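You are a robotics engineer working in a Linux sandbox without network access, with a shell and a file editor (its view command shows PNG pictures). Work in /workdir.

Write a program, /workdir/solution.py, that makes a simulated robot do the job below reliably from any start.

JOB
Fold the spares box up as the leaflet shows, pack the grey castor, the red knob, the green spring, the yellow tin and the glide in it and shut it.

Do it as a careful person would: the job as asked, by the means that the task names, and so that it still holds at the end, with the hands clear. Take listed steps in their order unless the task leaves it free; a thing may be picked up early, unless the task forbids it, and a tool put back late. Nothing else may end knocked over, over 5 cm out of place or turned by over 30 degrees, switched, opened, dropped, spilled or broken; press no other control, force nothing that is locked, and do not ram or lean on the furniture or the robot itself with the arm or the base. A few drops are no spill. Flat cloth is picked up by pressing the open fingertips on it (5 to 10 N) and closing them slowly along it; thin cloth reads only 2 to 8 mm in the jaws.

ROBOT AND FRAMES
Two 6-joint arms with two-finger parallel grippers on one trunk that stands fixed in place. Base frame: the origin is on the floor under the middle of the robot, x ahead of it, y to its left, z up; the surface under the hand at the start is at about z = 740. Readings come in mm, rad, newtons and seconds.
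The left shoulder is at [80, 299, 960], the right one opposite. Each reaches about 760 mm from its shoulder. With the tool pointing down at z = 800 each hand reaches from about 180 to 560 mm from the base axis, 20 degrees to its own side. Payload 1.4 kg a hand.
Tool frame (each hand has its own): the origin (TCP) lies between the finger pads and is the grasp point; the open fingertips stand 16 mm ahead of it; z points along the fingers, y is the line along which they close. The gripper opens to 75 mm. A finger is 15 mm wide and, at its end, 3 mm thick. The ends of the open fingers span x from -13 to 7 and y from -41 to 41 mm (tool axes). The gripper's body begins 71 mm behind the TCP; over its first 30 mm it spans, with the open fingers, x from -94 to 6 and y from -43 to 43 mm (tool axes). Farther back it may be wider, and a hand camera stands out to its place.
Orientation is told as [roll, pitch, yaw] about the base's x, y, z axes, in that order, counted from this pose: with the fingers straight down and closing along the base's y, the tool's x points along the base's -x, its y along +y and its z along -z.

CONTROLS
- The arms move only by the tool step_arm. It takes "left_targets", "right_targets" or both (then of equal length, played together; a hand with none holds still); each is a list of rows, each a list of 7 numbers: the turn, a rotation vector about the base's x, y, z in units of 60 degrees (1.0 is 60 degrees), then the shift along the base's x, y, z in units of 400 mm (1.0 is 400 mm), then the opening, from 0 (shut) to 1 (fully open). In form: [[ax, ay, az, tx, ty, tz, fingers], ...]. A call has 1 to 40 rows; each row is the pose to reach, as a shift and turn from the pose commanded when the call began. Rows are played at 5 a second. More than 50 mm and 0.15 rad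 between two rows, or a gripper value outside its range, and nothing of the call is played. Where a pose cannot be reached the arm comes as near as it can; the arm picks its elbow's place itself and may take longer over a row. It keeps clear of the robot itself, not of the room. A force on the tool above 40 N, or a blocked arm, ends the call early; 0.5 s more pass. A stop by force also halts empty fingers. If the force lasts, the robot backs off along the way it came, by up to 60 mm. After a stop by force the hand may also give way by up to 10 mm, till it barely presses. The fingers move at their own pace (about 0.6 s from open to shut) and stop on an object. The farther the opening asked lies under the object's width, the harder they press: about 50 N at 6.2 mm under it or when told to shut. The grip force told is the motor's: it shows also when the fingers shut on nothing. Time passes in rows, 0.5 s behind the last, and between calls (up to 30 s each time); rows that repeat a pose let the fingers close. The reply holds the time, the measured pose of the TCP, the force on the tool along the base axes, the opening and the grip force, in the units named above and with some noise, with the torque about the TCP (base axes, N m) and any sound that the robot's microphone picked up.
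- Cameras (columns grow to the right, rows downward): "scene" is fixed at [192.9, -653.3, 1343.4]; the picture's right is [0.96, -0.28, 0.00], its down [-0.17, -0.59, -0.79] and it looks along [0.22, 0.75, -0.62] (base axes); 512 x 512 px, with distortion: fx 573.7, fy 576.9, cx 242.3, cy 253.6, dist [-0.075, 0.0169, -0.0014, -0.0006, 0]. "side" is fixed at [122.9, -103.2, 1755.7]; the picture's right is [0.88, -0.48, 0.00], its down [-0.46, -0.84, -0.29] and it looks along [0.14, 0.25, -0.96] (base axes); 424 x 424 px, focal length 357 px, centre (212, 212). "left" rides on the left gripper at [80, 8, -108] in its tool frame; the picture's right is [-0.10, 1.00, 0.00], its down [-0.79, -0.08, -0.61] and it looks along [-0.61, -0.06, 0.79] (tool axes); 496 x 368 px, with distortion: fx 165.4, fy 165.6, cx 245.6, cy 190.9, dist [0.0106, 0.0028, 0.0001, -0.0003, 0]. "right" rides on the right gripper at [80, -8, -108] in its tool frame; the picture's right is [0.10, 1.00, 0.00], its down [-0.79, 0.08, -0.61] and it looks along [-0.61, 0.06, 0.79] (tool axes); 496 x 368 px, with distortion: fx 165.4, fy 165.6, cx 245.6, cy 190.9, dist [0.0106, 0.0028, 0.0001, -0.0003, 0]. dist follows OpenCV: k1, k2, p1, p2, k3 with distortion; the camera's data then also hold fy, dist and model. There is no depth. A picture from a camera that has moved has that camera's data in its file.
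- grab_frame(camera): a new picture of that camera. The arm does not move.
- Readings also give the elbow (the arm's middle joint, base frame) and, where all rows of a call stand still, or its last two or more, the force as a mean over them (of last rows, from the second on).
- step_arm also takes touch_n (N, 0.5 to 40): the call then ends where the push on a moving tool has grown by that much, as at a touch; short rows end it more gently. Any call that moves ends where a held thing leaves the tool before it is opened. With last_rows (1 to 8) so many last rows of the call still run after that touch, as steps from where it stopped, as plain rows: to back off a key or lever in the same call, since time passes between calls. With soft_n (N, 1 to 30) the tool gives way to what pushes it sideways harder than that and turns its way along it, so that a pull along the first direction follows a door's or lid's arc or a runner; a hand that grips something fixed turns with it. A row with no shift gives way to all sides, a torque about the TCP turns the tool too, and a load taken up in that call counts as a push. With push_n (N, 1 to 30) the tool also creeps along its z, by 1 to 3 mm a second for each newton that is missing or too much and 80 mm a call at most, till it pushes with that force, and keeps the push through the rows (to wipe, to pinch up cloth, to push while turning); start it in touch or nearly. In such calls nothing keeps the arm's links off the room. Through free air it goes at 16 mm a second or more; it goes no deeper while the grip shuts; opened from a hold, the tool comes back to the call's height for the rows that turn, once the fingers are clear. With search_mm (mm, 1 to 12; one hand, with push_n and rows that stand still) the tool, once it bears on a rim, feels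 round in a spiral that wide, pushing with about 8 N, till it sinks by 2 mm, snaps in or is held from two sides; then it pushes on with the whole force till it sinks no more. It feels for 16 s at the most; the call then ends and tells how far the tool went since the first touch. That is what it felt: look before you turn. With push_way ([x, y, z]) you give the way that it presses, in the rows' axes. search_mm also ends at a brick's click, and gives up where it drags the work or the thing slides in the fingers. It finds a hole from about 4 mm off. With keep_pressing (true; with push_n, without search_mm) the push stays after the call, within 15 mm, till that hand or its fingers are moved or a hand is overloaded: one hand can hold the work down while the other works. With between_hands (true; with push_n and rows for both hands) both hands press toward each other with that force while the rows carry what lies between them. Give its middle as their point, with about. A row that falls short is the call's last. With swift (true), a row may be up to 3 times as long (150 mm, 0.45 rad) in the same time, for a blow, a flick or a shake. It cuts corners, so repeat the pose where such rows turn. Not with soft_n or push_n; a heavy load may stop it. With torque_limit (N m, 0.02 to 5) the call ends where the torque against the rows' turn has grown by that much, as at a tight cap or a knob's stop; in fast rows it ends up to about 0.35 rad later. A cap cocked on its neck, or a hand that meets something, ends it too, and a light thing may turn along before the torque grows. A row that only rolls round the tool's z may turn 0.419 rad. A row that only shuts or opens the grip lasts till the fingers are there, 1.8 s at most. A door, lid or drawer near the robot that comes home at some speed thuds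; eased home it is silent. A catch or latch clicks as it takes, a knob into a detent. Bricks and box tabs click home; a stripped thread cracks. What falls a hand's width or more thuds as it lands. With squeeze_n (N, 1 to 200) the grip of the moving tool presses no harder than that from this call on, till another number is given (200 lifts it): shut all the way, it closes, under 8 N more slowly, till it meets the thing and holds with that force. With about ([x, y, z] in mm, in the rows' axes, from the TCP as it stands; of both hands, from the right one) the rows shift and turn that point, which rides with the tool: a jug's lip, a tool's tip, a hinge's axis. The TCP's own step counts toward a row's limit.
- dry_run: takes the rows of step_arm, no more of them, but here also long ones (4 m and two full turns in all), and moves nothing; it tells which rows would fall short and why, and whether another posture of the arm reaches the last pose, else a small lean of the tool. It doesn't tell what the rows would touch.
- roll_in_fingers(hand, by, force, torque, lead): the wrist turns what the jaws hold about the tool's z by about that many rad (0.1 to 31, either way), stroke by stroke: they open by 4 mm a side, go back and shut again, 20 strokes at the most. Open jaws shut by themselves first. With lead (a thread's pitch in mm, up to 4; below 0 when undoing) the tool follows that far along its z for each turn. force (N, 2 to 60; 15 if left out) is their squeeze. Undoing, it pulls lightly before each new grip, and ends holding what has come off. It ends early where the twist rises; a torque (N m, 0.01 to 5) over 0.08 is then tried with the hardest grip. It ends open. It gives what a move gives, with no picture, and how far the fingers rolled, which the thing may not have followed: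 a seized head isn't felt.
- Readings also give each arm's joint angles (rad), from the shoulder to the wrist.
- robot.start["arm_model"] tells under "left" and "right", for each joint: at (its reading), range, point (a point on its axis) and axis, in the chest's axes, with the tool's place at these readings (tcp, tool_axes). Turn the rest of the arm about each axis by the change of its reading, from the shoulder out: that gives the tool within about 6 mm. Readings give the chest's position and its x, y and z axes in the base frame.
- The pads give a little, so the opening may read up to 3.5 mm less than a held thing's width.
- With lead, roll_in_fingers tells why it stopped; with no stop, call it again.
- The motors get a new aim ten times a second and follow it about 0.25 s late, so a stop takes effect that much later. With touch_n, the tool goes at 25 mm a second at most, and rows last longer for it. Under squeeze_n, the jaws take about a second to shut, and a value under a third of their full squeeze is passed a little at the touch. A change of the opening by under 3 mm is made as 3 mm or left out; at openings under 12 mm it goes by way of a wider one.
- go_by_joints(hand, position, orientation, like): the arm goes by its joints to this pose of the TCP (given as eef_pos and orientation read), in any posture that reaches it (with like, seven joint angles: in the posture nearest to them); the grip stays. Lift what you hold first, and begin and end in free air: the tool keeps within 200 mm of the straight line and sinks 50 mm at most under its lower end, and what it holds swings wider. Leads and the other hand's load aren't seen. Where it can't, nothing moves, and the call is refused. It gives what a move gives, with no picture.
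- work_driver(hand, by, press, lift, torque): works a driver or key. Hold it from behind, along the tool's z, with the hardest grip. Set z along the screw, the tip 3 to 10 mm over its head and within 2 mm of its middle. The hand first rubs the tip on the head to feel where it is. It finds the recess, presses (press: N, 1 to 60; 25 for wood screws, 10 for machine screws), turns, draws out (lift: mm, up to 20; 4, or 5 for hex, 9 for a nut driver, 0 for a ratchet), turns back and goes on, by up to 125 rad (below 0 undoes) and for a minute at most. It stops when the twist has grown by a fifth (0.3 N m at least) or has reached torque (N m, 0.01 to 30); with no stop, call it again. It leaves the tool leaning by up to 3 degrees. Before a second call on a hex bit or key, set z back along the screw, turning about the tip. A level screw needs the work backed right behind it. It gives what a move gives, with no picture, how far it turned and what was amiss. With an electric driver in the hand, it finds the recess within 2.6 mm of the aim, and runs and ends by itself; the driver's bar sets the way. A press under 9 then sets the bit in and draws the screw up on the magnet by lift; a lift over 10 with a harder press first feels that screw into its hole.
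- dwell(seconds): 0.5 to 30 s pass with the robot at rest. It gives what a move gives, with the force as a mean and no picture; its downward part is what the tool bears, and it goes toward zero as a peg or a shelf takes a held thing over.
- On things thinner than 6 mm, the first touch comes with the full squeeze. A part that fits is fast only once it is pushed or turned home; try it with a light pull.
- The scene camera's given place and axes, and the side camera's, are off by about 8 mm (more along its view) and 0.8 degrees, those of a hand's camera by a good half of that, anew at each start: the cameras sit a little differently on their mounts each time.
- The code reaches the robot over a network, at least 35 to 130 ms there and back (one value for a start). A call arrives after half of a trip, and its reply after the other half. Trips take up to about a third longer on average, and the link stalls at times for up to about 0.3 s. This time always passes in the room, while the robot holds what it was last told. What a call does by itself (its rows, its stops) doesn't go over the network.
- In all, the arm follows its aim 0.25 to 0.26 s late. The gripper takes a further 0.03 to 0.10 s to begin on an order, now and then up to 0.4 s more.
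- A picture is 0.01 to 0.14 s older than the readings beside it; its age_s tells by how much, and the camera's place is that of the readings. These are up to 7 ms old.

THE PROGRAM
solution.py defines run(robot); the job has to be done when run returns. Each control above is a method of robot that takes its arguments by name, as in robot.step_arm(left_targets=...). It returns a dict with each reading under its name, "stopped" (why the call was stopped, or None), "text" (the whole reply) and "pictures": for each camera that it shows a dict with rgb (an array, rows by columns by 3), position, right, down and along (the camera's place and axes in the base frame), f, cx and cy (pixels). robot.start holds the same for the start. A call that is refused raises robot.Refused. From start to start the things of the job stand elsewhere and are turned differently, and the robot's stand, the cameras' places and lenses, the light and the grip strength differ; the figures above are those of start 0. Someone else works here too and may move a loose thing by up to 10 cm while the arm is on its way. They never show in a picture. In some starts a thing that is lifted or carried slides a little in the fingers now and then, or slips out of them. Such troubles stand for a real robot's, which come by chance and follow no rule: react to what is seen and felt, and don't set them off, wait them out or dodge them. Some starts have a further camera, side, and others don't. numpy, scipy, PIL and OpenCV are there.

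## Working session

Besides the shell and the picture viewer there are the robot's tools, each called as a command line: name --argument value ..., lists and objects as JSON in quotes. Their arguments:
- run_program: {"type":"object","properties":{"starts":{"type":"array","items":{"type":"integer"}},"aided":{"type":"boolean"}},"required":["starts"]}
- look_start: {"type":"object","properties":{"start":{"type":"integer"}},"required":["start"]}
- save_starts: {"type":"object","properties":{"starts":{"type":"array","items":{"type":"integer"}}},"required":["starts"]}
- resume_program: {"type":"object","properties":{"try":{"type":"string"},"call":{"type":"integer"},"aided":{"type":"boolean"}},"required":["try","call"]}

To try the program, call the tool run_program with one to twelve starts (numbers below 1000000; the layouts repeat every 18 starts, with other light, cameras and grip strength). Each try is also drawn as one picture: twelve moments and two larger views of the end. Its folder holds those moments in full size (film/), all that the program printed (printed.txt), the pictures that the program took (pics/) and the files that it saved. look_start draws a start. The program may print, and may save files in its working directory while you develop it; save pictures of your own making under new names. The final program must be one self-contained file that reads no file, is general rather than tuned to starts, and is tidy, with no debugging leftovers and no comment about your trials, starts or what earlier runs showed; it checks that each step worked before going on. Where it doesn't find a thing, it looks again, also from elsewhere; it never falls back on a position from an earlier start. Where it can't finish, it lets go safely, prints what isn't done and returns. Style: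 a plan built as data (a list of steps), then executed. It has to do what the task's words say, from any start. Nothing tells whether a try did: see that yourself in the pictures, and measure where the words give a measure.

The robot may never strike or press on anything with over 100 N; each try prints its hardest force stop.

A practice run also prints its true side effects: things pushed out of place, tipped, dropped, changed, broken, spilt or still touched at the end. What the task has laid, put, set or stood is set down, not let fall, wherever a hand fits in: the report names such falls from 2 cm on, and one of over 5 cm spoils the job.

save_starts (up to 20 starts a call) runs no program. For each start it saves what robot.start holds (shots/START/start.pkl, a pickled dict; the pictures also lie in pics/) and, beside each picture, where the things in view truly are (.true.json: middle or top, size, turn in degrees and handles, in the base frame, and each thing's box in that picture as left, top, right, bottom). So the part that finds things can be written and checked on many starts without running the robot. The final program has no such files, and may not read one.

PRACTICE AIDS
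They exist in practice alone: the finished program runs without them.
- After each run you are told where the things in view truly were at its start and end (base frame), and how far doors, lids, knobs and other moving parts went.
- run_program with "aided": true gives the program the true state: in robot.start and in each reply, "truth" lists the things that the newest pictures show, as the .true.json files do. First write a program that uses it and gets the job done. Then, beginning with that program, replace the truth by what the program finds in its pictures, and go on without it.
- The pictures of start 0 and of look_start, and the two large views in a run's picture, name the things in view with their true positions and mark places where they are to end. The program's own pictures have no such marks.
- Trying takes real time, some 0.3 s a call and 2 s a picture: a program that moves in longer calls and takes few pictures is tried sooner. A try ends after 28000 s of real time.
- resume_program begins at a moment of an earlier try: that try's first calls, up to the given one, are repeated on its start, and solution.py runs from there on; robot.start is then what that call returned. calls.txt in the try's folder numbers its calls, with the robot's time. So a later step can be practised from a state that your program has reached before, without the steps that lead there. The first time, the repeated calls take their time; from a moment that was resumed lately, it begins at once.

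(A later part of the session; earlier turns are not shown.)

```bash
cd /workdir; cat src/g_lid.py src/h_job.py
```

```text
from f_fold import *


class Lidder(Folder):
    def lifting_lid(self):
        """A wing is pinched and led up, so that the lid no longer lies on the table."""
        def moves(arm, options):
            s, along, flip, lean, slip = options.T
            folds, box = self.belief.folds(), self.belief.box()

            def move(back, lid, opening=3, height=0, up=0, **more):
                bent = {'back': back, 'lid': lid}
                frames = panel_frames(folds | bent)
                wings = np.array([frames[name] @ crease_frame(name) for name in WINGS])
                F = box @ wings[(s > 0) * 1] @ rigid(spin(1, np.pi / 2))
                pose = F @ place(spin(0, rad(s * (lean - slip * (back + lid)))) @ hand(90 * flip), vec(0, s * along, 26 + height))
                return Move(pose, opening, up * (box @ frames['lid'])[:3, 2], folds=bent, touches=WINGS,
                            grip=3 * (opening == 3), **more)

            rest = rest_after(52)
            return [move(0, 0, 34, 50, cost=abs(lean + 30) / 40 + slip), move(0, 0, 34, step=12), move(0, 0, pause=3),
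                    move(14, 8, up=2), move(33, 11, up=2.5), move(52, 12, up=2.5, pause=8),
                    move(rest, 1), move(rest, 1, 30, pause=2), move(rest, 1, 30, 50)]

        return Stroke(grid((-1, 1), (190, 205, 220), (-1, 1), (-40, -30, -20, -10), (0, 0.25, 0.5)), moves)

    def tray_hold(self):
        return self.holding((-50, -25, 0, 25, 50), (-30, -10, 15), lambda work: (0, 15), leans=(0, 28, 38))

    def lift_lid(self):
        arm, moves, holder = self.begin(self.lifting_lid(), self.tray_hold())
        self.follow(arm, moves[1:3], holder)
        self.play(squeeze_n=10)
        self.note('wing', arm)
        self.follow(arm, moves[3:6], holder)
        self.play()
        self.note('*lifted', arm)
        self.follow(arm, moves[6:-1], holder)
        self.play()
        self.follow(arm, moves[-1:], holder)
        self.play(squeeze_n=UNLIMITED)
        self.end(holder)
        self.belief.expect_folds({'back': rest_after(52), 'lid': 1}, 5)

    def on_lid(self, R, along, back, lid, deepest=80, share=1.0):
        """The shut fingers bear on the lid from behind, the nearer its crease the farther it has come over."""
        overlap = np.interp(back + lid, [70, 115], [28, deepest])
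        move = self.pushing('back', 'lid', {'back': back, 'lid': lid}, R, along, 'back' if back < 89 else 'lid', overlap, share)
        return replace(move, touches=('lid', 'flap'), step=20)

    def swinging_lid(self, last, deepest):
        """The lid is pushed until the back wall stands, and on until the lid's crease is at `last`."""
        folds = self.belief.folds()
        start, upright = np.array([folds['back'], folds['lid']]), np.array([90, min(last, 22 + folds['lid'])])
        path = [*np.linspace(start, upright, 7), *np.linspace(upright, (90, last), 3)[1:]]

        def moves(arm, options):
            along, R = options.T[0], hand(*options.T[1:])
            away, pushes = self.hinge('back')[:3, 0], [self.on_lid(R, along, *angles, deepest) for angles in path]
            cost = abs(along) / 100 + abs(options.T[3]) / 80 + (overhang(R) + 25) ** 2 / 2000
            return [clear(pushes[0], 40 * away + 55 * UP, cost=cost), clear(pushes[0], 34 * away, step=15),
                    replace(pushes[0], step=5), *pushes[1:]]

        options = grid((-30, 0, 30), range(-90, 91, 30), (-42, -30, -18), (-20, 0, 20))
        return Stroke(options[overhang(hand(*options.T[1:])) < 5], moves)

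    def raise_back(self):
        arm, moves, holder = self.begin(self.swinging_lid(22, 28), self.tray_hold())
        self.follow(arm, moves[1:], holder)
        arm.wait(8)
        self.play()
        self.note('*back up', arm)
        self.follow(arm, [replace(move, force=move.force * u) for move, u in zip(moves[-3:4:-1], (0.6, 0.3, 0, 0))], holder)
        arm.go(rigid(p=20 * self.hinge('back')[:3, 0] + 60 * UP) @ arm.plan)
        self.play()
        self.end(holder)
        self.belief.expect_folds({'back': 44, 'lid': 6}, 6)

    def tucking(self, lid):
        """The side of the shut fingers folds the flap until its edge hangs just inside the front wall."""
        folds = self.belief.folds() | {'back': 90, 'lid': lid}

        def moves(arm, options):
            along, R, box = options.T[0], hand(*options.T[1:]), self.belief.box()
            forward = np.array([0, 1.0, 0])

            def move(flap):
                frame = panel_frames(folds | {'flap': flap})['flap'] @ crease_frame('flap')
                edge = apply(frame, [PANELS['flap'].width, 0, -HALF])
                tip = edge + vec(along, -stands_out(R, forward, 26), -24)
                need = 0.5 + crease_moment('flap', flap, folds['flap']) / (frame[2, 3] - edge[2])
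                return Move(box @ place(R, tip), 0, need * box[:3, 1], folds=folds | {'flap': flap}, step=6,
                            touches=('flap', 'lid', 'top', 'inner', 'front'))

            path = [move(flap) for flap in np.linspace(min(folds['flap'], 60), 98, 5)]
            cost = abs(along) / 60 + ((overhang(spin(2, np.pi / 2) @ R) - 4) / 10) ** 2 + abs(options.T[2]) / 60
            return [clear(path[0], -28 * box[:3, 1], cost=cost, touches=()), *path]

        return Stroke(grid((-30, 0, 30), range(-135, 181, 45), (-15, 0, 15), (0, 9, 18, 27)), moves)

    def steer(self, paths):
        """Play the arms' moves one by one, each time pushing the harder the farther a hand has stayed behind."""
        extra = dict.fromkeys(paths, 0.0)
        for moves in zip(*paths.values()):
            for arm, move in zip(paths, moves):
                size = np.linalg.norm(move.force)
                self.follow(arm, [replace(move, force=move.force / size * np.clip(size + extra[arm], -4, 19))])
            self.play()
            for arm, move in zip(paths, moves):
                way = move.force / np.linalg.norm(move.force)
                lag = way @ (apply(arm.plan, arm.at) - apply(arm.pose(), arm.at))
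                extra[arm] += 0.8 * lag / max(way @ arm.softness(arm.plan, arm.at) @ way, 0.5)
                self.note('#' * (arm is list(paths)[0]) + f'steer {[round(v) for k, v in move.folds.items() if k in ("lid", "flap")]}', arm)

    def shut_lid(self):
        hold = self.holding((-40, 0, 40), (-71,), lambda work: (0, -71), on_wall=True, leans=(32, 42))
        arm, moves, tucker = self.begin(self.swinging_lid(38, 80), hold)
        local, box = inverse(self.hinge('back')) @ moves[0].pose, self.belief.box()

        def at(lid, share=0.6):
            return self.on_lid(local[:3, :3], apply(local, TIP)[1], 90, lid, share=share)

        self.follow(arm, moves[1:], tucker)
        self.play()
        ready, *tuck = self.tucking(57).moves(*self.chosen(self.tucking(57), arms=[tucker])[:2])
        tucker.go(tucker.plan).go(rigid(p=-45 * box[:3, 1] + 25 * UP) @ tucker.plan).go(ready.pose)
        self.play()
        still, last = replace(ready, force=0.01 * box[:3, 1]), tuck[-1]
        self.steer({arm: [at(50), at(57), at(57), *[at(57, share) for share in np.linspace(0.6, 1, 6)], *[at(lid, 1.3) for lid in (63, 69, 75, 81, 86)]],
                    tucker: [still] * 3 + tuck + [last] + [replace(last, force=last.force * u) for u in (1, 1, 0.7, 0.3, 0.1)]})
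        tucker.go(ready.pose)
        self.play()
        self.steer({arm: [at(90, 1.4), at(92, 1.6), at(92, 1.6)]})
        arm.rise(70)
        self.play()
        self.end(None)
        self.belief.expect_folds({'back': 88, 'lid': 93, 'flap': 85}, 3)
from g_lid import *
# ---------------------------------------------------------------- the job


def guesses(angles):
    return [dict(zip(angles, row)) for row in grid(*angles.values())]


class Job(Lidder):
    """The steps of the plan. Each does the next thing that its goal still needs and says whether the goal is met."""

    doubts = ()
    surveyed = False

    def named(self, name):
        """The model's name of a panel on the far or near side."""
        far, near = ('right', 'left') if np.cos(self.belief.x[2]) > 0 else ('left', 'right')
        return name.replace('far', far).replace('near', near)

    def angle(self, name):
        return self.belief.folds()[name]

    def check(self):
        self.inspect(self.doubts)

    def find_things(self):
        self.survey()
        self.surveyed = True
        return True

    def stand_up(self, name, over, least):
        """Fold a flap so far over that it springs back to at least this angle."""
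        name = self.named(name)
        if self.angle(name) >= least:
            return True

        def strokes(job):
            cost = job.choose(job.cracking(name))[0] if job.angle(name) < 7 else 0
            job.belief.expect_folds({name: max(job.angle(name), 14)}, 1)
            return cost if cost == np.inf else cost / 2 + job.choose(job.folding_over(name, over), job.holding_for(name))[0]

        self.make_room(strokes, 2.9)
        ears = [ear for ear in CREASES if PANELS[ear].parent == name and ear.endswith('ear')]
        self.doubts = [guesses({name: range(0, 125, 5)}), *[guesses({ear: range(-45, 1, 5)}) for ear in ears]]
        if self.angle(name) < 7:
            self.crack(name)
        else:
            self.fold_over(name, min(max(over, self.angle(name) + 78), 172))
        self.check()
        return self.angle(name) >= least

    def loosen_front(self):
        """Tip the front's free edge off the table while there is room for that."""
        self.make_room(lambda job: job.choose(job.cracking('inner'))[0], 1.5)
        self.doubts = [[{'top': a, 'inner': a * 0.6} for a in range(0, 20, 2)]]
        self.crack('inner')
        self.check()
        return self.angle('top') + self.angle('inner') / 2 > 4

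    def ear_turn(self, name):
        """The cost of turning an ear in, in one go or two, and how far to turn it first."""
        rest, hold = self.angle(name), self.holding_anywhere()
        best = self.choose(self.turning_ear(name, 162), hold)[0] - 0.5, 162
        for first in (90, 130, 55) if best[0] > 2.4 and rest < 15 else ():
            cost = self.choose(self.turning_ear(name, first), hold)[0]
            if cost < best[0]:
                self.belief.x[Belief.FOLDS[CREASES.index(name)]] = rest_after(first)
                best = min(best, (max(cost, self.choose(self.turning_ear(name, 162), hold)[0]), first))
                self.belief.x[Belief.FOLDS[CREASES.index(name)]] = rest
        return best

    def turn_in(self, name):
        name = self.named(name)
        self.make_room(lambda job: job.ear_turn(name)[0], 2.9)
        self.doubts = [guesses({name: range(-45, 70, 8)})]
        self.turn_ear(name, self.ear_turn(name)[1])
        return self.angle(name) > 80

    def build_front(self):
        if self.angle('front') < 80 or self.angle('top') + self.angle('inner') < 150:
            self.make_room(lambda job: job.choose(job.rolling_front(), job.holding_base())[0], 2.4)
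            self.doubts = [[dict(zip(FRONT, (front, *bends))) for front in range(0, 60, 8)
                            for bends in ((8, 5), (22, 8), (36, 14), (46, 32), (68, 32))]]
            self.roll_front()
            self.check()
            return False
        for along in (0, -50, 50):
            if self.clicks < 2:
                self.press_tabs(along)
        self.check()
        return self.clicks > 0 and self.angle('front') > 80

    def stand_back(self):
        self.doubts = [guesses({'back': range(0, 70, 5), 'lid': (0, 6, 12)})]
        if self.angle('back') < 10:
            self.make_room(lambda job: job.choose(job.lifting_lid(), job.tray_hold())[0], 3)
            self.lift_lid()
        else:
            self.raise_back()
        self.check()
        return self.angle('back') > 35

    def put_in(self, name, slot):
        self.doubts = ()
        if self.spares[name].pose is None:
            self.find_loose()
        if not self.in_box(name):
            self.pack(name, slot)
        elif name not in self.packed:
            self.packed.append(name)
        return True

    def close_up(self):
        self.doubts = [guesses({'back': range(35, 91, 8), 'lid': range(0, 91, 10), 'flap': (35, 55)})]
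        self.shut_lid()
        self.check()
        return self.angle('back') + self.angle('lid') > 168

    def let_go(self):
        """Set down what is carried, take the hands off the work and draw them back."""
        for arm in self.arms:
            arm.rows = []
            if arm.load and arm.width > 4:
                self.travel(arm, shift(0, 0, 60) @ arm.load.pose).go(arm.load.pose, step=8).wait(2)
                self.play()
            arm.load, arm.bulk = None, 0.0
            arm.go(arm.pose()).wait(3, min(arm.width + 20, OPEN) if arm.width > 1 else 0)
        self.play(squeeze_n=UNLIMITED)
        for arm in 2 * sorted(self.arms, key=lambda arm: -arm.plan[2, 3]):
            try:
                self.back_off(arm)
            except Trouble as trouble:
                print(f'backing off: {trouble}')
        for arm in sorted(self.arms, key=lambda arm: arm.side * arm.plan[1, 3]):
            self.park(arm)

    def back_off(self, arm):
        """A short move, upwards if it can, that gains most room from the work and the other arm."""
        ways = grid((-30, 0, 30), (-30, 0, 30), (0, 20, 45))
        q = arm.joints(rigid(p=ways * np.linspace(0.25, 1, 4)[:, None, None]) @ arm.plan)
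        room = np.array([self.clearances(arm, each, arm.width) for each in q])
        cost = np.exp(-np.clip(room, -4, 3)).sum((0, 2)) + np.linalg.norm(ways - 20 * UP, axis=1) / 200
        arm.go(rigid(p=ways[cost.argmin()]) @ arm.plan, step=10)
        self.play()

    def recover(self):
        """After a trouble: hands off, and a fresh look at the box and the spares."""
        self.let_go()
        if self.surveyed:
            self.belief.loosen(6)
            self.check()
        if self.surveyed and self.handling:
            self.find_loose()

    def find_loose(self):
        lenses = self.views(self.FIRST_VIEWS)
        self.fit(lenses)
        self.seek([name for name in self.spares if name not in self.packed], lenses)
        self.handling = False


@dataclass
class Step:
    what: str
    action: callable
    arguments: tuple = ()


PLAN = [Step('find the blank and the spares', Job.find_things),
        Step('fold the far side wall up', Job.stand_up, ('far side', 152, 84)),
        Step('fold the near side wall up', Job.stand_up, ('near side', 152, 84)),
        Step('lift the edge of the front', Job.loosen_front),
        *[Step(f'turn the {ear} ear in', Job.turn_in, (ear + ' ear',)) for ear in ('far front', 'far back', 'near front', 'near back')],
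        Step('raise the front and roll the inner wall in till its tabs click', Job.build_front),
        Step('fold the far wing up', Job.stand_up, ('far wing', 168, 87)),
        Step('fold the near wing up', Job.stand_up, ('near wing', 168, 87)),
        Step('fold the flap up', Job.stand_up, ('flap', 108, 48)),
        Step('raise the back wall', Job.stand_back),
        *[Step(f'pack the {name}', Job.put_in, (name, slot)) for name, slot in (
            ('grey castor', (-33, 28, 120)), ('red knob', (0, -28, 0)), ('green spring', (55, -28, 0)),
            ('yellow tin', (37, 34, 0)), ('glide', (-55, -27, 0)))],
        Step('shut the lid', Job.close_up)]


def perform(job, step, tries=7):
    """Work at a step until its goal is met; says whether it was."""
    for _ in range(tries):
        try:
            if step.action(job, *step.arguments):
                return True
        except Trouble as trouble:
            print(f'{step.what}: {trouble}')
            try:
                job.recover()
            except Trouble as again:
                print(f'looking again: {again}')
    return False


def run(robot):
    job = Job(robot)
    for number, step in enumerate(PLAN):
        if not perform(job, step):
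            print('Not done: ' + '; '.join(step.what for step in PLAN[number:]))
            break
    try:
        job.let_go()
    except Trouble as trouble:
        print(f'drawing back: {trouble}')
```

```bash
cd /workdir; cat dev/harness.py; cat tmp/L.sh tmp/m.py; ls; ls runs 2>/dev/null | tail -15
```

```text
import sys; sys.path.insert(0,'/workdir/src')
import pickle,glob,time,os,traceback
from h_job import *
np.set_printoptions(precision=1,suppress=True,linewidth=160)
def draw(lens,frames,scale=2):
    im=cv2.resize(np.clip(lens.image[...,::-1],0,255).astype('u1'),None,fx=scale,fy=scale,interpolation=cv2.INTER_CUBIC)
    P=edge_points(frames);P=P[P[:,2]>20];P=P[cast(frames,P/P[:,2:])>P[:,2]-1]
    for u in (lens.pixels(P) if len(P) else []): cv2.circle(im,tuple(np.clip(np.round((u+.5)*scale-.5),-9999,9999).astype(int)),1,(255,0,0),-1)
    return im
SHORT=lambda k:k[11:].replace('left ','L').replace('right ','R').replace(' wall','').replace('wall ','').replace('lid ','').replace('front ear','fe').replace('back ear','be')
I=lambda v:np.round(v).astype(int)
yaw_of=lambda T:np.degrees(np.arctan2(T[1,0],T[0,0]))
class DevMixin:
    calls=0;truth={};verbose=True;now=0;echo=False;quiet=False;watch=None;seen={}
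    def log(s,*a):
        if s.quiet: return
        t=' '.join(map(str,(s.calls,*a)))
        if s.echo: print(t)
        if s.echo!='only':
            with open('log.txt','a') as f: f.write(t+'\n')
    def call(s,control,**kw):
        r=getattr(s.robot,control)(**kw);s.calls+=1
        if 'truth' in r and control=='grab_frame':
            s.truth=dict(s.truth,**{t['name']:t for t in r['truth']})
        if control!='grab_frame':
            s.truth={}
            extra=[l for l in r['text'].split('\n') if l and not l.startswith(('time_s','left_','right_','chest','left joints allow','right joints allow','stops so far'))]
            if extra or r['stopped']: s.log('!!',str(r['stopped'])[:90],*([str(extra)[:230]] if not r['stopped'] else [(a,I(r[a+'_force']),np.round(r[a+'_joint angles'],2).tolist()) for a in ('left','right') if a in r['stopped']]))
            s.now=r['time_s']
        return r
    def picture(s,arm):
        lens=super().picture(arm);lens.n=s.calls;return lens
    def fit(s,lenses):
        x0=s.belief.x.copy();see=Belief.see_card;sh=[]
        def spy(b,l): sh.append(see(b,l));return sh[-1]
        Belief.see_card=spy
        try: ok=super().fit(lenses)
        finally: Belief.see_card=see
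        for lens in lenses:
            V=inverse(lens.pose)@s.belief.box()
            cv2.imwrite(f'v{lens.n:03d}.jpg',draw(lens,{k:V@T for k,T in panel_frames(s.belief.folds()).items()}))
        s.log('  fit',ok,[l.n for l in lenses],['%.2f'%v for v in sh],'d',(s.belief.x-x0)[:3]*[1,1,57.3]);return ok
    def chosen(s,stroke,hold=None,arms=None):
        t=time.time();c,ch=s.choose(stroke,hold,arms)
        s.log('choose',stroke.moves.__qualname__.split('.')[1],round(c,2),*((ch[0].name,ch[1],ch[2]) if ch else ()),f'{time.time()-t:.1f}s')
        if ch is None: raise Trouble('no room for the hands')
        return ch
    def plan_carry(s,name,*a):
        t=time.time();c=super().plan_carry(name,*a);s.log('plan_carry',name,c[0].name,c[1],len(c[2].options),f'{time.time()-t:.1f}s');return c
    def route(s,arm,goal,opening):
        t=time.time();r=super().route(arm,goal,opening);t=time.time()-t
        if t>2.5 or r is None or getattr(s,'routes',0): s.log('route',arm.name,r and [(len(l),*I(chain(arm.side,l[-1])[2][:3,3]).tolist()) for l in r],f'{t:.1f}s')
        return r
    def drive(s,*a,**k):
        n=s.calls;r=super().drive(*a,**k);s.log('  drive',round(a[3][0]),'->',round(r),'of',round(a[3][-1]),s.calls-n,'calls');return r
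    def telling_views(s,arm,creases):
        t=time.time();r=super().telling_views(arm,creases);T=inverse(s.belief.box())@r[0];s.log('  view',arm.name,len(r),I(T[:3,3]),round(yaw_of(T@rigid(DOWN))),f'{time.time()-t:.1f}s');return r
    def effort(s,strokes,goal,without=()):
        c=super().effort(strokes,goal,without);s.efforts.append('%.0f,%.0f,%.0f:%.1f%s'%(*goal*[1,1,57.3],c,'*'*len(without)));return c
    def make_room(s,strokes,easy):
        s.efforts=[];t=time.time()
        try: super().make_room(strokes,easy)
        finally: s.log('room',len(s.efforts),*(s.efforts if len(s.efforts)<7 else s.efforts[:3]+s.efforts[-3:]),f'{time.time()-t:.0f}s')
    def slide(s,way):
        s.log('slide',*[I(w*[1,1,57.3]) for w in way]);super().slide(way)
    def set_aside(s,name,*a):
        s.log('aside',name);super().set_aside(name,*a)
    def sight(s,arm,name):
        match=Spare.match;sc=[]
        def spy(sp,lens,*a,**k):
            r=match(sp,lens,*a,**k);sc.append('%.2f'%r[0]);cv2.imwrite(f's{lens.n:03d}.jpg',np.clip(lens.image[...,::-1],0,255).astype('u1'));return r
        Spare.match=spy
        try: d=super().sight(arm,name)
        finally: Spare.match=match;s.log('  score',*sc)
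        s.log('  sight',name,'%.1f'%d,s.spare_error(name));return d
    def spare_error(s,name):
        t=s.truth.get(name+' wheels' if 'castor' in name else name);b=s.truth.get('spares box');p=s.spares[name].pose
        if p is None: return 'none'
        o=f'{I(p[:2,3])}/{yaw_of(p):.0f}'
        if t: o+=f" true {I(t['centre'])}"
        if name in s.truth: o+=f"/{(s.truth[name]['yaw']+90):.0f} tilt {s.truth[name]['tilt']}"
        return o
    def inspect(s,guesses=()):
        try: return super().inspect(guesses)
        finally: s.log('B',s.believed());s.log('T',s.true('scene',*['side']*('side' in s.robot.start['pictures'])) if s.aided else '')
    def turn_ear(s,*a):
        super().turn_ear(*a);s.log('B',s.believed());s.log('T',s.true('scene',*['side']*('side' in s.robot.start['pictures']),'left','right') if s.aided else '')
    def check_load(s,arm,name):
        s.log('  load',arm.width);super().check_load(arm,name)
    @property
    def aided(s): return 'truth' in s.robot.start
    def true(s,*cams):
        for c in cams*s.aided: s.call('grab_frame',camera=c)
        T=dict(s.truth);b=T.get('spares box',{})
        for side in ('left','right'):
            e=T.get(f'spares box {side} front ear',T.get(f'spares box {side} back ear'))
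            if b and e and f'spares box {side} side' not in T:
                p=spin(2,-rad(b['yaw']))@(np.array(e['centre'])-b['centre'])
                if abs(e['now'])<5: T[f'spares box {side} side~']={'now':np.degrees(np.arctan2(p[2],abs(p[0])-96.6))}
        return ' '.join(map(str,[*I(b.get('centre',[0,0])[:2]),b.get('yaw'),*(['tilt',b['tilt']] if b.get('tilt') else []),*[f"{SHORT(k)}={t['now']:.0f}" for k,t in sorted(T.items()) if k.startswith('spares') and 'now' in t and abs(t['now'])>=.8]]))
    def believed(s):
        x=s.belief.x;return f'{x[0]:.0f} {x[1]:.0f} {np.degrees(x[2]):.1f} '+' '.join(sorted(f"{SHORT('spares box '+k)}={v:.0f}" for k,v in s.belief.folds().items() if abs(v)>1.8))
    def note(s,what,arm):
        B=s.belief.box()
        s.log(what,I(apply(inverse(B)@arm.pose(),arm.at)),'plan',I(apply(inverse(B)@arm.plan,arm.at)),'w%.1f'%arm.width,I(B[:3,:3].T@arm.push[:3]),'F',I(-B[:3,:3].T@arm.force),s.true(arm.name,'scene') if what[0]=='*' else s.true('scene') if what[0]=='#' else '')
    def save(s):
        d={k:v for k,v in s.__dict__.items() if k!='robot'};pickle.dump(d,open(f'state{s.calls}.pkl','wb'))
    @classmethod
    def resume(cls,robot,run,call):
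        s=cls.__new__(cls);s.__dict__=pickle.load(open(glob.glob(f'/workdir/runs/{run}*/state{call}.pkl')[0],'rb'));s.robot=robot;return s
    def work(s,first=None,last=99,tries=7,limit=999,stop=(0,1,2)):
        t0=time.time()
        for k in range(getattr(s,'step',0) if first is None else first,min(last+1,len(PLAN))):
            step=PLAN[k];s.step=k;s.save();s.log('=====',k,step.what,'t=%.0f'%s.now,'real=%.0f'%(time.time()-t0))
            for _ in range(tries):
                try:
                    if getattr(s,step.action.__name__)(*step.arguments): break
                except Exception as e:
                    s.log('TROUBLE' if isinstance(e,Trouble) else 'CRASH',str(e)[:70],[f'{x.name}:{x.lineno}' for x in traceback.extract_tb(e.__traceback__)][1:6])
                    try: s.recover()
                    except Exception as e: s.log('TROUBLE again',e,[f'{x.name}:{x.lineno}' for x in traceback.extract_tb(e.__traceback__)][1:6])
                if time.time()-t0>limit*60: break
            else:
                s.log('FAILED');print('failed at',k,step.what)
                if k in stop: break
            if time.time()-t0>limit*60: s.log('TIMEUP');print('time up at',k);break
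            if k==0:
                for n in s.spares: s.log(n,s.spare_error(n))
        s.step=k+1;s.save();s.let_go();s.log('END',s.true('scene'))
class Dev(DevMixin,Job): pass
class Fake:
    """offline robot: goes where it is told"""
    class Refused(Exception): pass
    def __init__(s):
        s.start={'pictures':pickle.load(open('/workdir/shots/0/start.pkl','rb'))['pictures']}
        for n,side in (('left',1),('right',-1)):
            s.start.update({n+'_orientation':[0,0,0],n+'_eef_pos':[300,320*side,946],n+'_force':[0,0,0],n+'_width':75})
class Trace:
    """plays a few moves at a time and logs both hands"""
    every=1;tracing=False;cam='scene'
    def follow(s,arm,moves,holder=None):
        if not s.tracing: return super().follow(arm,moves,holder)
        for k in range(0,len(moves),s.every):
            super().follow(arm,moves[k:k+s.every],holder);s.play(**getattr(s,'opts',{}))
            B=s.belief.box();tip=lambda a:apply(inverse(B)@a.pose(),a.at);bead=lambda a:apply(a.foot(a.calibration),arm_beads(a.side,a.bent_joints()+a.calibration[:6],a.width))
            m=moves[k:k+s.every][-1];o=s.other(arm)
            s.log([round(v) for v in m.folds.values()],I(tip(arm)),I(tip(arm)-apply(inverse(B)@arm.plan,arm.at)),'w%.0f'%arm.width,'F',I(-B[:3,:3].T@arm.force),I(B[:3,:3].T@arm.push[:3]),*(('H',I(tip(o)),I(-B[:3,:3].T@o.force),'g%.0f'%arm_gap(bead(arm),bead(o)[None])[0]) if o.push.any() else ()),s.true(s.cam if s.cam else arm.name).replace('.0',''))
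class TDev(Trace,Dev): pass
def brief(f):
    def g(robot):
        try: f(robot)
        except Exception as e:
            print('EXC',repr(e)[:200],[f'{x.name}:{x.lineno}' for x in traceback.extract_tb(e.__traceback__)][1:9])
    return g
#!/bin/bash
# L.sh RUN [from-pattern]
for d in /workdir/runs/$1*; do echo "## $(basename $d)"; sed -n "/${2:-= 1 }/,\$p" $d/log.txt | sed "s/'//g;s/  */ /g;s/\[ /[/g;s/\.\]/]/g;s/\. / /g;s/fit True/fit/;s/ d \[-\?0[.0-9]* -\?0[.0-9]* -\?0[.0-9]*\]//" | cut -c1-${3:-170}; done
import sys,glob,cv2,numpy as np
# m.py RUN a,b,c [scale] [cols]
ims=[]
for spec in sys.argv[1].split('+'):
  run,ids=spec.split(':');d=glob.glob(f'/workdir/runs/{run}*')[0]
  for i in ids.split(','):
    f=(glob.glob(f'{d}/v{int(i):03d}.jpg') if i.isdigit() else glob.glob(f'{d}/pics/{i}*.png')+glob.glob(f'{d}/film/{i}*'))[0]
    im=cv2.imread(f);w=int(sys.argv[2]) if len(sys.argv)>2 else 600
    im=cv2.resize(im,(w,int(w*368/496)) if im.shape[0]!=im.shape[1] else (int(w*368/496),)*2,interpolation=cv2.INTER_AREA)
    im=np.pad(im,((0,0),(0,w-im.shape[1]),(0,0)))
    cv2.putText(im,i,(5,18),0,.6,(0,0,255),2);ims.append(im)
c=int(sys.argv[3]) if len(sys.argv)>3 else 2
while len(ims)%c: ims.append(0*ims[0])
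cv2.imwrite('/workdir/tmp/m.jpg',np.vstack([np.hstack(ims[i:i+c]) for i in range(0,len(ims),c)]))
dev
pics
runs
shots
solution.py
src
start0
tmp
060_start0
060_start4
061_start0
062_start18
062_start19
062_start21
062_start22
062_start23
062_start24
062_start26
062_start27
062_start28
062_start30
062_start32
062_start34
```

```bash
cd /workdir; for r in 23 28 32; do bash tmp/L.sh 062_start$r '= 2 ' 150 | grep -v -E '^[0-9]+ (view|fit \[|slide \[.*plan|score|load|sight|plan_c|choose set)' | head -70; done
```

```text
## 062_start23
118 ===== 2 fold the near side wall up t=252 real=384
118 aside green spring
130 aside glide
137 !! stopped in row 1 (left hand): the held thing left the tool; the commanded pose is now the (left, array([0, 0, 2]), [0.07, 0.25, 0.0, 2.47, 0.48
137 room 3 331,-21,-25:inf 405,-15,0:3.2** 405,-15,7:2.7** 62s
137 TROUBLE a move was cut short: stopped in row 1 (left hand): the held thing lef [stand_up:42, make_room:62, make_room:168, set_aside:67, set_aside:
149 B 331 -21 -24.7 Rbe=-34 Rfe=-33 Rside=87
151 T 323 -20 -24.0 Rbe=-34 Rside=86
163 aside glide
170 !! stopped in row 1 (left hand): the held thing left the tool; the commanded pose is now the (left, array([0, -2, 2]), [0.05, 0.24, 0.0, 2.48, 0.4
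170 room 6 331,-21,-25:inf 405,-15,0:3.2* 405,-15,7:3.0* 405,-55,0:3.1* 405,25,0:3.3* 385,-15,0:6.7* 33s
170 TROUBLE a move was cut short: stopped in row 1 (left hand): the held thing lef [stand_up:42, make_room:62, make_room:168, set_aside:67, set_aside:
182 B 330 -20 -24.6 Rbe=-34 Rfe=-33 Rside=87
184 T 323 -20 -24.0 Rbe=-34 Rfe=-34 Rside=86
208 TROUBLE again not found: grey castor [recover:153, find_loose:158, seek:245]
208 room 1 330,-21,-25:inf 1s
208 CRASH NoneType object is not subscriptable [stand_up:42, make_room:62, make_room:164, better_place:182, near_card:148]
220 B 330 -20 -24.6 Rbe=-34 Rfe=-33 Rside=87
222 T 323 -20 -24.0 Rbe=-34 Rfe=-34 Rside=86
246 TROUBLE again not found: grey castor [recover:153, find_loose:158, seek:245]
246 room 1 330,-21,-25:inf 1s
246 CRASH NoneType object is not subscriptable [stand_up:42, make_room:62, make_room:164, better_place:182, near_card:148]
258 B 330 -21 -24.6 Rbe=-35 Rfe=-33 Rside=87
260 T 323 -20 -24.0 Rbe=-34 Rfe=-34 Rside=86
284 TROUBLE again not found: grey castor [recover:153, find_loose:158, seek:245]
284 room 1 331,-21,-25:inf 1s
284 CRASH NoneType object is not subscriptable [stand_up:42, make_room:62, make_room:164, better_place:182, near_card:148]
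296 B 330 -21 -24.7 Rbe=-35 Rfe=-33 Rside=87
298 T 323 -20 -24.0 Rbe=-34 Rfe=-34 Rside=86
322 TROUBLE again not found: grey castor [recover:153, find_loose:158, seek:245]
322 FAILED
330 END 323 -20 -24.0 Lside~=2 Rfe=-34
## 062_start28
89 ===== 2 fold the near side wall up t=186 real=300
89 aside yellow tin
102 aside glide
107 fit False [107] [0.42]
115 slide [322 -129 -28] [405 -15 7]
115 choose holding 0.0 right [0 -105 -45 0 0] [0 215 -90 0 0] 0.3s
151 B 392 -23 2.1 Rbe=-35 Rfe=-35 Rside=86
153 T 391 -20 2.0 Rbe=-35
153 slide [392 -23 2] [405 -15 0]
153 choose holding 0.0 right [-35 -105 -45 0 0] [0 215 -90 0 0] 0.2s
170 B 399 -16 0.7 Rbe=-35 Rfe=-35 Rside=86
172 T 396 -14 1.0 Rbe=-35
172 room 7 322,-129,-28:6.7 405,-15,0:3.1** 405,-55,0:3.0** 392,-23,2:4.0 405,-15,0:3.1 399,-16,1:3.4 261s
172 choose cracking 0.59 right [0 1 0 37] None 0.1s
176 touch [-81 0 5] plan [-80 0 3] w74.8 [0 0 -8] F [-1 -1 -13] 
177 gripped [-82 0 5] plan [-80 0 3] w67.2 [4 0 -19] F [3 -2 -19] 
178 tipped [-79 -2 1] plan [-80 0 3] w48.8 [8 0 -18] F [6 0 -13] 
185 B 397 -16 0.7 Lside=10 Rbe=-35 Rfe=-35 Rside=86
187 T 395 -15 1.0 Lside~=11 Rbe=-35 Rside=84
187 room 1 397,-16,1:3.2 1s
187 choose folding_over 3.26 left [0 90 0 20] [25 -30 45 0 28] 0.5s
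190 hold [19 -32 6] plan [25 -30 5] w0.0 [0 0 -11] F [2 1 -16] 
194 14 s1.0 [-155 0 3] [-154 0 2] plan [-155 0 0] w0.0 [1 0 0] F [2 -2 -1] 
195 36 s1.0 [-147 0 21] [-147 1 21] plan [-149 0 15] w0.0 [13 0 -1] F [10 2 1] 
196 47 s0.7 [-140 0 29] [-140 1 30] plan [-137 1 32] w0.0 [6 0 -1] F [7 -2 3] 
197 58 s0.7 [-132 0 36] [-133 1 37] plan [-129 1 38] w0.0 [5 0 -1] F [5 -2 4] 
198 58 s0.7 [-132 0 36] [-133 1 37] plan [-130 1 38] w0.0 [5 0 -1] F [2 1 2] 
199 62 s1.0 [-129 0 38] [-128 1 41] plan [-130 0 39] w0.0 [8 0 -1] F [3 0 3] 
201 *driven [-128 1 41] plan [-130 0 39] w0.0 [8 0 -1] F [3 0 3] 395 -14 1.0 Lside=60 Rfe=-35 Rside=84
201 drive 10 -> 62 of 62 8 calls
202 32 s1.0 [-148 0 15] [-147 1 14] plan [-151 0 11] w0.0 [6 0 0] F [7 -2 -2] 
203 58 s1.0 [-132 0 32] [-132 1 32] plan [-139 1 25] w0.0 [9 0 -1] F [7 -1 -1] 
204 78 s0.7 [-115 0 39] [-115 1 40] plan [-119 1 38] w0.0 [5 0 -1] F [4 -1 1] 
205 97 s0.5 [-98 0 41] [-97 1 41] plan [-101 0 41] w0.0 [5 0 -1] F [6 -3 0] 
206 106 s0.4 [-90 0 41] [-90 2 41] plan [-86 0 40] w0.0 [4 0 -1] F [5 -1 -2] 
207 116 s0.4 [-84 0 39] [-83 1 39] plan [-80 0 38] w0.0 [4 0 -2] F [6 -2 -2] 
208 129 s0.4 [-75 0 35] [-76 1 34] plan [-74 0 34] w0.0 [4 0 -3] F [7 -2 -2] 
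209 137 s0.4 [-71 0 31] [-71 1 31] plan [-67 0 28] w0.0 [4 0 -5] F [6 -2 -6] 
210 !! None [left hand out of reach, approached as far as the arm can: row 1 (row 1: the arm would meet the other arm; short by 9.0 mm and 0.017 rad)]
210 TROUBLE a move was cut short: out of reach [stand_up:48, fold_over:171, drive:55, drive:122, play:92]
222 fit False [219, 222] [0.04, 0.08]
222 fit False [219, 222] [0.91, 0.03]
230 fit False [225, 226, 229, 230] [0.12, 0.09, 0.03, 0.04]
230 B 408 -72 9.4 Lside=60 Rbe=-35 Rfe=-35 Rside=86
232 T 407 -70 10.0 Lfe=-1 Lside=60 Rfe=-35
232 room 1 408,-72,9:1.2 1s
232 choose folding_over 1.24 left [0 90 -12 20] [-5 0 -90 -20 28] 0.6s
235 !! stopped in row 9 (right hand): the force on the tool passed its limit at 42 N (the reading (right, array([-1, 0, 6]), [0.13, 0.97, 0.0, 1.72, 0
235 TROUBLE a move was cut short: stopped in row 9 (right hand): the force on the [stand_up:48, fold_over:156, begin:78, play:92]
247 B 408 -72 9.4 Lside=60 Rbe=-35 Rfe=-35 Rside=86
249 T 407 -70 10.0 Lbe=-1 Lfe=-1 Lside=60 Rbe=-35 Rside=83
249 room 1 408,-72,9:1.2 1s
249 choose folding_over 1.21 left [0 90 -12 20] [-5 0 -90 -20 28] 0.9s
252 hold [4 0 8] plan [-5 0 8] w0.0 [0 0 -11] F [0 2 -15] 
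256 79 s1.0 [-111 0 39] [-106 -1 21] plan [-127 0 32] w0.0 [0 0 0] F [1 -3 -1] 
257 139 s1.0 [-70 0 30] [-46 5 25] plan [-96 0 33] w0.0 [7 0 0] F [3 -6 -1] 
258 152 s0.7 [-64 0 23] [-32 17 6] plan [-56 1 22] w0.0 [6 0 -11] F [9 -5 -14] 
260 *driven [-32 17 6] plan [-56 1 22] w0.0 [6 0 -11] F [9 -5 -14] 407 -70 10.0 Lbe=-1 Lfe=-1 Lside=60 Rbe=-35 Rfe=-35 Rside=83
260 drive 60 -> 152 of 152 5 calls
268 B 408 -72 9.3 Lside=57 Rbe=-35 Rfe=-35 Rside=86
270 T 407 -70 10.0 Lbe=-1 Lfe=-1 Lside=60 Rbe=-35 Rfe=-35 Rside=83
270 room 1 408,-72,9:1.2 1s
270 choose folding_over 1.21 left [0 90 -12 20] [-5 0 -90 -20 28] 0.8s
273 hold [3 -1 8] plan [-5 0 8] w0.0 [0 0 -11] F [1 1 -16] 
277 80 s1.0 [-111 -0 39] [-105 0 20] plan [-127 0 32] w0.0 [0 0 0] F [1 -3 -2] 
278 139 s1.0 [-70 -0 30] [-46 5 27] plan [-96 0 32] w0.0 [7 0 0] F [2 -4 -1] 
279 152 s0.7 [-64 -0 23] [-34 19 5] plan [-57 2 22] w0.0 [6 0 -11] F [10 -4 -16] 
281 *driven [-34 19 5] plan [-57 2 22] w0.0 [6 0 -11] F [10 -4 -16] 407 -69 10.0 inner=1 Lbe=-1 Lfe=-1 Lside=60 Rfe=-35 Rside=83
281 drive 61 -> 152 of 152 5 calls
## 062_start32
80 ===== 2 fold the near side wall up t=162 real=263
80 aside yellow tin
93 aside glide
105 slide [265 21 -162] [385 65 -194]
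105 choose holding 0.01 left [-35 -105 90 0 0] [0 215 -135 0 0] 0.2s
139 fit False [136, 139] [0.18, 0.15]
139 B 341 63 -183.1 Lbe=-36 Lfe=-34 Lside=88
141 T 345 64 177.0 Lfe=-23 Lside=79
141 slide [341 63 -183] [405 65 -194]
141 choose holding 0.0 left [35 -105 90 0 0] [0 215 135 0 0] 0.2s
164 B 385 67 -189.9 Lbe=-35 Lfe=-34 Lside=88
166 T 387 68 170.0 Lside=80
166 room 14 266,22,-162:inf 385,25,-187:5.0*** 385,65,-187:4.4** 385,65,-187:4.4 405,65,-194:2.0 385,67,-190:3.8 253s
166 choose cracking 0.86 right [0 1 -8 37] None 0.2s
170 touch [82 -1 5] plan [80 0 3] w74.5 [0 0 -8] F [0 0 -11] 
171 gripped [84 -1 5] plan [80 0 3] w66.0 [-4 0 -19] F [-5 -2 -22] 
172 tipped [84 0 0] plan [80 0 3] w48.0 [-8 0 -18] F [-10 -2 -15] 
179 B 388 65 -190.3 Lbe=-35 Lfe=-34 Lside=88 Rside=14
181 T 391 66 170.0 Lfe=-27 Lside=80 Rside=15
181 room 1 388,65,-190:3.1 1s
181 choose folding_over 3.12 left [0 -90 0 20] [5 30 -90 20 -28] 0.6s
184 hold [10 33 8] plan [5 30 6] w0.0 [0 0 -11] F [0 -2 -14] 
188 fit False [188] [0.22]
188 TROUBLE the box is not where it was [stand_up:48, fold_over:156, begin:87, look:124]
200 B 388 65 -190.4 Lbe=-35 Lfe=-34 Lside=88 Rside=14
202 T 391 66 170.0 Lbe=-27 Lside=80 Rside~=15
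202 room 1 388,65,-190:3.1 1s
202 choose folding_over 3.11 left [0 -90 0 20] [5 30 -90 20 -28] 0.6s
205 hold [10 33 8] plan [5 30 6] w0.0 [0 0 -11] F [-1 -2 -14] 
208 fit False [208] [0.45]
208 TROUBLE the box is not where it was [stand_up:48, fold_over:156, begin:87, look:124]
220 B 388 65 -190.5 Lbe=-35 Lfe=-34 Lside=88 Rside=14
222 T 391 66 170.0 Lbe=-27 Lfe=-27 Lside=80 Rside~=18
222 room 1 388,65,-190:3.1 1s
222 choose folding_over 3.09 left [0 -90 0 20] [5 30 -90 20 -28] 0.7s
225 hold [9 34 7] plan [5 30 6] w0.0 [0 0 -11] F [-3 -4 -13] 
228 fit False [228] [0.46]
228 TROUBLE the box is not where it was [stand_up:48, fold_over:156, begin:87, look:124]
240 B 388 65 -190.5 Lbe=-35 Lfe=-34 Lside=88 Rside=14
242 T 391 66 170.0 Lbe=-27 Lside=80 Rside~=15
242 room 1 388,65,-190:3.1 1s
242 choose folding_over 3.12 left [0 -90 0 20] [5 30 -90 20 -28] 0.7s
245 hold [10 34 7] plan [5 30 6] w0.0 [0 0 -11] F [0 -2 -14] 
248 fit False [248] [0.45]
248 TROUBLE the box is not where it was [stand_up:48, fold_over:156, begin:87, look:124]
260 B 388 65 -190.5 Lbe=-35 Lfe=-34 Lside=88 Rside=14
262 T 391 66 170.0 Lbe=-27 Lfe=-27 Lside=80 Rside~=18
262 FAILED
270 END 391 66 170.0 Rside~=18
```

```bash
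cd /workdir; bash tmp/L.sh 062_start23 '= 0 ' 200 | sed -n '/^118/,/^220/p' | cut -c1-260; grep -h -B3 -A1 'held thing' runs/062_*/log.txt | cut -c1-210 | grep -v room | head -60; sed -n '130,138p' runs/062_start23/calls.txt | cut -c1-200; ls runs/062_start23 | head -8
```

```text
118 T 323 -20 -24.0 Rbe=-34 Rside=86
118 ===== 2 fold the near side wall up t=252 real=384
118 aside green spring
118 plan_carry green spring right [0 5] 38 0.1s
120 fit [120] [0.96] d [-0.7 0 -0 ]
120 score 0.84
120 sight green spring 0.0 [497 -114]/50 true [491 -110 753]/232 tilt 90
122 fit [122] [0.99] d [-0.3 -0.1 0 ]
122 score 0.85
122 sight green spring 0.0 [497 -114]/50 true [491 -110 753]/232 tilt 90
124 load 27.4
125 load 27.4
125 choose setting 1.66 right [0 5 48] None 0.0s
126 load 27.4
127 fit [127] [0.78] d [0.1 0.2 0 ]
128 load 27.4
130 fit [130] [nan]
130 score 0.84
130 sight green spring 5.2 [555 -265]/-90 true [549 -262 753]/90 tilt 90
130 aside glide
130 plan_carry glide left [280 5] 48 0.1s
133 fit [133] [0.88] d [-0 0.1 0 ]
133 score 0.82
133 sight glide 1.8 [290 313]/0 true [280 314 760]/131 tilt 0
135 fit [135] [0.97] d [0 0.1 -0 ]
135 score 0.77
135 sight glide 0.0 [290 313]/0 true [280 314 760]/131 tilt 0
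137 !! stopped in row 1 (left hand): the held thing left the tool; the commanded pose is now the (left, array([0, 0, 2]), [0.07, 0.25, 0.0, 2.47, 0.48, 1.51, -1.3])
137 room 3 331,-21,-25:inf 405,-15,0:3.2** 405,-15,7:2.7** 62s
137 TROUBLE a move was cut short: stopped in row 1 (left hand): the held thing lef [stand_up:42, make_room:62, make_room:168, set_aside:67, set_aside:306]
144 view left 153 [0 80 136] -90 0.9s
147 view right 132 [0 80 136] 180 0.8s
149 fit [146, 149] [1.00, 0.95] d [0.8 0.1 -0 ]
149 B 331 -21 -24.7 Rbe=-34 Rfe=-33 Rside=87
151 T 323 -20 -24.0 Rbe=-34 Rside=86
163 fit [154, 155, 158, 159, 162, 163] [0.99, 0.97, 1.00, 0.99, 1.00, 0.98] d [-0.1 0.2 0 ]
163 aside glide
163 plan_carry glide left [280 5] 48 0.1s
166 fit [166] [0.88]
166 score 0.82
166 sight glide 1.2 [289 314]/0 true [279 315 760]/132 tilt 0
168 fit [168] [0.97]
168 score 0.79
168 sight glide 0.0 [289 314]/0 true [279 315 760]/132 tilt 0
170 !! stopped in row 1 (left hand): the held thing left the tool; the commanded pose is now the (left, array([0, -2, 2]), [0.05, 0.24, 0.0, 2.48, 0.47, 1.5, -1.32])
170 room 6 331,-21,-25:inf 405,-15,0:3.2* 405,-15,7:3.0* 405,-55,0:3.1* 405,25,0:3.3* 385,-15,0:6.7* 33s
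170 TROUBLE a move was cut short: stopped in row 1 (left hand): the held thing lef [stand_up:42, make_room:62, make_room:168, set_aside:67, set_aside:306]
177 view left 152 [0 80 136] -90 0.8s
180 view right 131 [160 0 136] 0 0.8s
182 fit [179, 182] [1.00, 0.87] d [-0.8 0.4 -0 ]
182 B 330 -20 -24.6 Rbe=-34 Rfe=-33 Rside=87
184 T 323 -20 -24.0 Rbe=-34 Rfe=-34 Rside=86
196 fit [187, 188, 191, 192, 195, 196] [1.00, 0.96, 1.00, 1.00, 1.00, 0.98] d [0.3 -0.3 0 ]
208 fit [199, 200, 203, 204, 207, 208] [1.00, 0.90, 1.00, 0.98, 1.00, 0.99] d [0.1 -0.1 -0 ]
208 TROUBLE again not found: grey castor [recover:153, find_loose:158, seek:245]
208 room 1 330,-21,-25:inf 1s
208 CRASH NoneType object is not subscriptable [stand_up:42, make_room:62, make_room:164, better_place:182, near_card:148]
215 view left 152 [0 80 136] -90 0.9s
218 view right 131 [160 0 136] 0 0.7s
220 fit [217, 220] [1.00, 0.94]
484   fit True [484] ['0.84'] d [ 0.3 -0.1 -0.1]
485 hold [-8 20  7] plan [ 0 15  6] w0.0 [  0   0 -11] F [  5  -8 -24] 
488   fit True [488] ['0.90'] d [ 0.2 -0.1  0. ]
489 !! stopped in row 29 (right hand): the held thing left the tool; the commanded pose is now th ('left', array([0, 0, 0]), [0.47, 0.55, 0.0, 2.23, -0.11, 1.21, 0.36]) ('right', array([1, 1, 0]), [0.68, 0.91, 
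489 TROUBLE a move was cut short: stopped in row 29 (right hand): the held thing l ['build_front:84', 'roll_front:275', 'play:92']
496   view right 74 [-80   0 136] 45 0.6s
--
811   fit True [811] ['0.83'] d [ 0.1 -0.1  0. ]
811   score 0.79
811   sight grey castor 1.2 [ 283 -302]/-10 true [ 277 -302  760]/5 tilt 90
813 !! stopped in row 1 (right hand): the held thing left the tool; the commanded pose is now the ('left', array([-1, -1,  0]), [-0.38, 0.08, 0.0, 1.89, 1.18, 1.61, -0.12]) ('right', array([ 1, -1,  2]), [-0.03
813 TROUBLE a move was cut short: stopped in row 1 (right hand): the held thing le ['put_in:108', 'pack:322', 'carry:269', 'bear:286', 'play:92']
820   view right 98 [   0 -160  206] 0 0.6s
--
135   fit True [135] ['0.97'] d [ 0.   0.1 -0. ]
135   score 0.77
135   sight glide 0.0 [290 313]/0 true [280 314 760]/131 tilt 0
137 !! stopped in row 1 (left hand): the held thing left the tool; the commanded pose is now the  ('left', array([0, 0, 2]), [0.07, 0.25, 0.0, 2.47, 0.48, 1.51, -1.3])
144   view left 153 [  0  80 136] -90 0.9s
--
168   fit True [168] ['0.97'] d [-0.  0.  0.]
168   score 0.79
168   sight glide 0.0 [289 314]/0 true [279 315 760]/132 tilt 0
170 !! stopped in row 1 (left hand): the held thing left the tool; the commanded pose is now the  ('left', array([ 0, -2,  2]), [0.05, 0.24, 0.0, 2.48, 0.47, 1.5, -1.32])
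177   view left 152 [  0  80 136] -90 0.8s
--
132   fit True [132] ['0.56'] d [-0.2 -0.  -0. ]
132   score 0.77
132   sight glide 0.0 [544 265]/0 true [546 264 760]/-6 tilt 0
134 !! stopped in row 1 (left hand): the held thing left the tool; the commanded pose is now the  ('left', array([0, 0, 0]), [0.12, 0.99, 0.0, 1.15, 0.95, 1.46, -1.65])
141   view right 135 [   0 -160  206] 0 0.8s
--
1003   fit True [1003] ['nan'] d [0. 0. 0.]
1003   score 0.83
1003   sight glide 1.2 [543 404]/0 true [542 393 760]/9 tilt 0
1005 !! stopped in row 1 (left hand): the held thing left the tool; the commanded pose is now the  ('left', array([0, 0, 0]), [-0.2, 0.85, 0.0, 1.44, 0.46, 1.62, 0.13])
1005 TROUBLE a move was cut short: stopped in row 1 (left hand): the held thing lef ['put_in:108', 'pack:322', 'carry:269', 'bear:286', 'play:92']
1012   view left 116 [-80 320 206] -135 0.6s
--
1075   fit False [1075] ['0.38'] d [0. 0. 0.]
1075   score 0.69
1075   sight glide 0.0 [ 335 -148]/0 true [ 330 -153  763]/250 tilt 0
1077 !! stopped in row 1 (right hand): the held thing left the tool; the commanded pose is now the ('left', array([1, 1, 0]), [-0.39, 0.09, 0.0, 1.87, 1.18, 1.57, -0.14]) ('right', array([ 1,  0, -2]), [0.53, 0
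1077 TROUBLE a move was cut short: stopped in row 1 (right hand): the held thing le ['put_in:108', 'pack:322', 'carry:269', 'bear:286', 'play:92']
1084   view left 116 [-80 320 206] -135 2.3s
130 283.9 s grab_frame
131 288.3 s step_arm
132 293.3 s step_arm
133 293.4 s grab_frame
134 294.7 s step_arm
135 294.8 s grab_frame
136 297.3 s step_arm
137 299.8 s step_arm
138 301.4 s step_arm
calls.txt
film
film.png
log.txt
pics
printed.txt
s120.jpg
s122.jpg
```

```bash
cd /workdir; grep -h -E 'fit False' runs/062_*/log.txt | wc -l; for d in runs/062_*; do echo $d $(grep -B1 'TROUBLE the box is not where' $d/log.txt | grep 'fit False' | awk '{print $4 $5}' | tr -d "[]'" | tr '\n' ' '); done; python3 tmp/m.py 062_start32:188,208 760 2
```

```text
62
runs/062_start18 500.34 670.31
runs/062_start19 2760.46 8040.46 8200.47 8360.47 8530.42 8690.44
runs/062_start21 2500.26
runs/062_start22 3610.16 4670.28 5090.40 5290.41
runs/062_start23
runs/062_start24 3160.39
runs/062_start26
runs/062_start27
runs/062_start28
runs/062_start30 4080.12 4400.19 5220.09 6580.36 6750.34 6910.37 7160.04 7190.02
runs/062_start32 1880.22 2080.45 2280.46 2480.45
runs/062_start34
```

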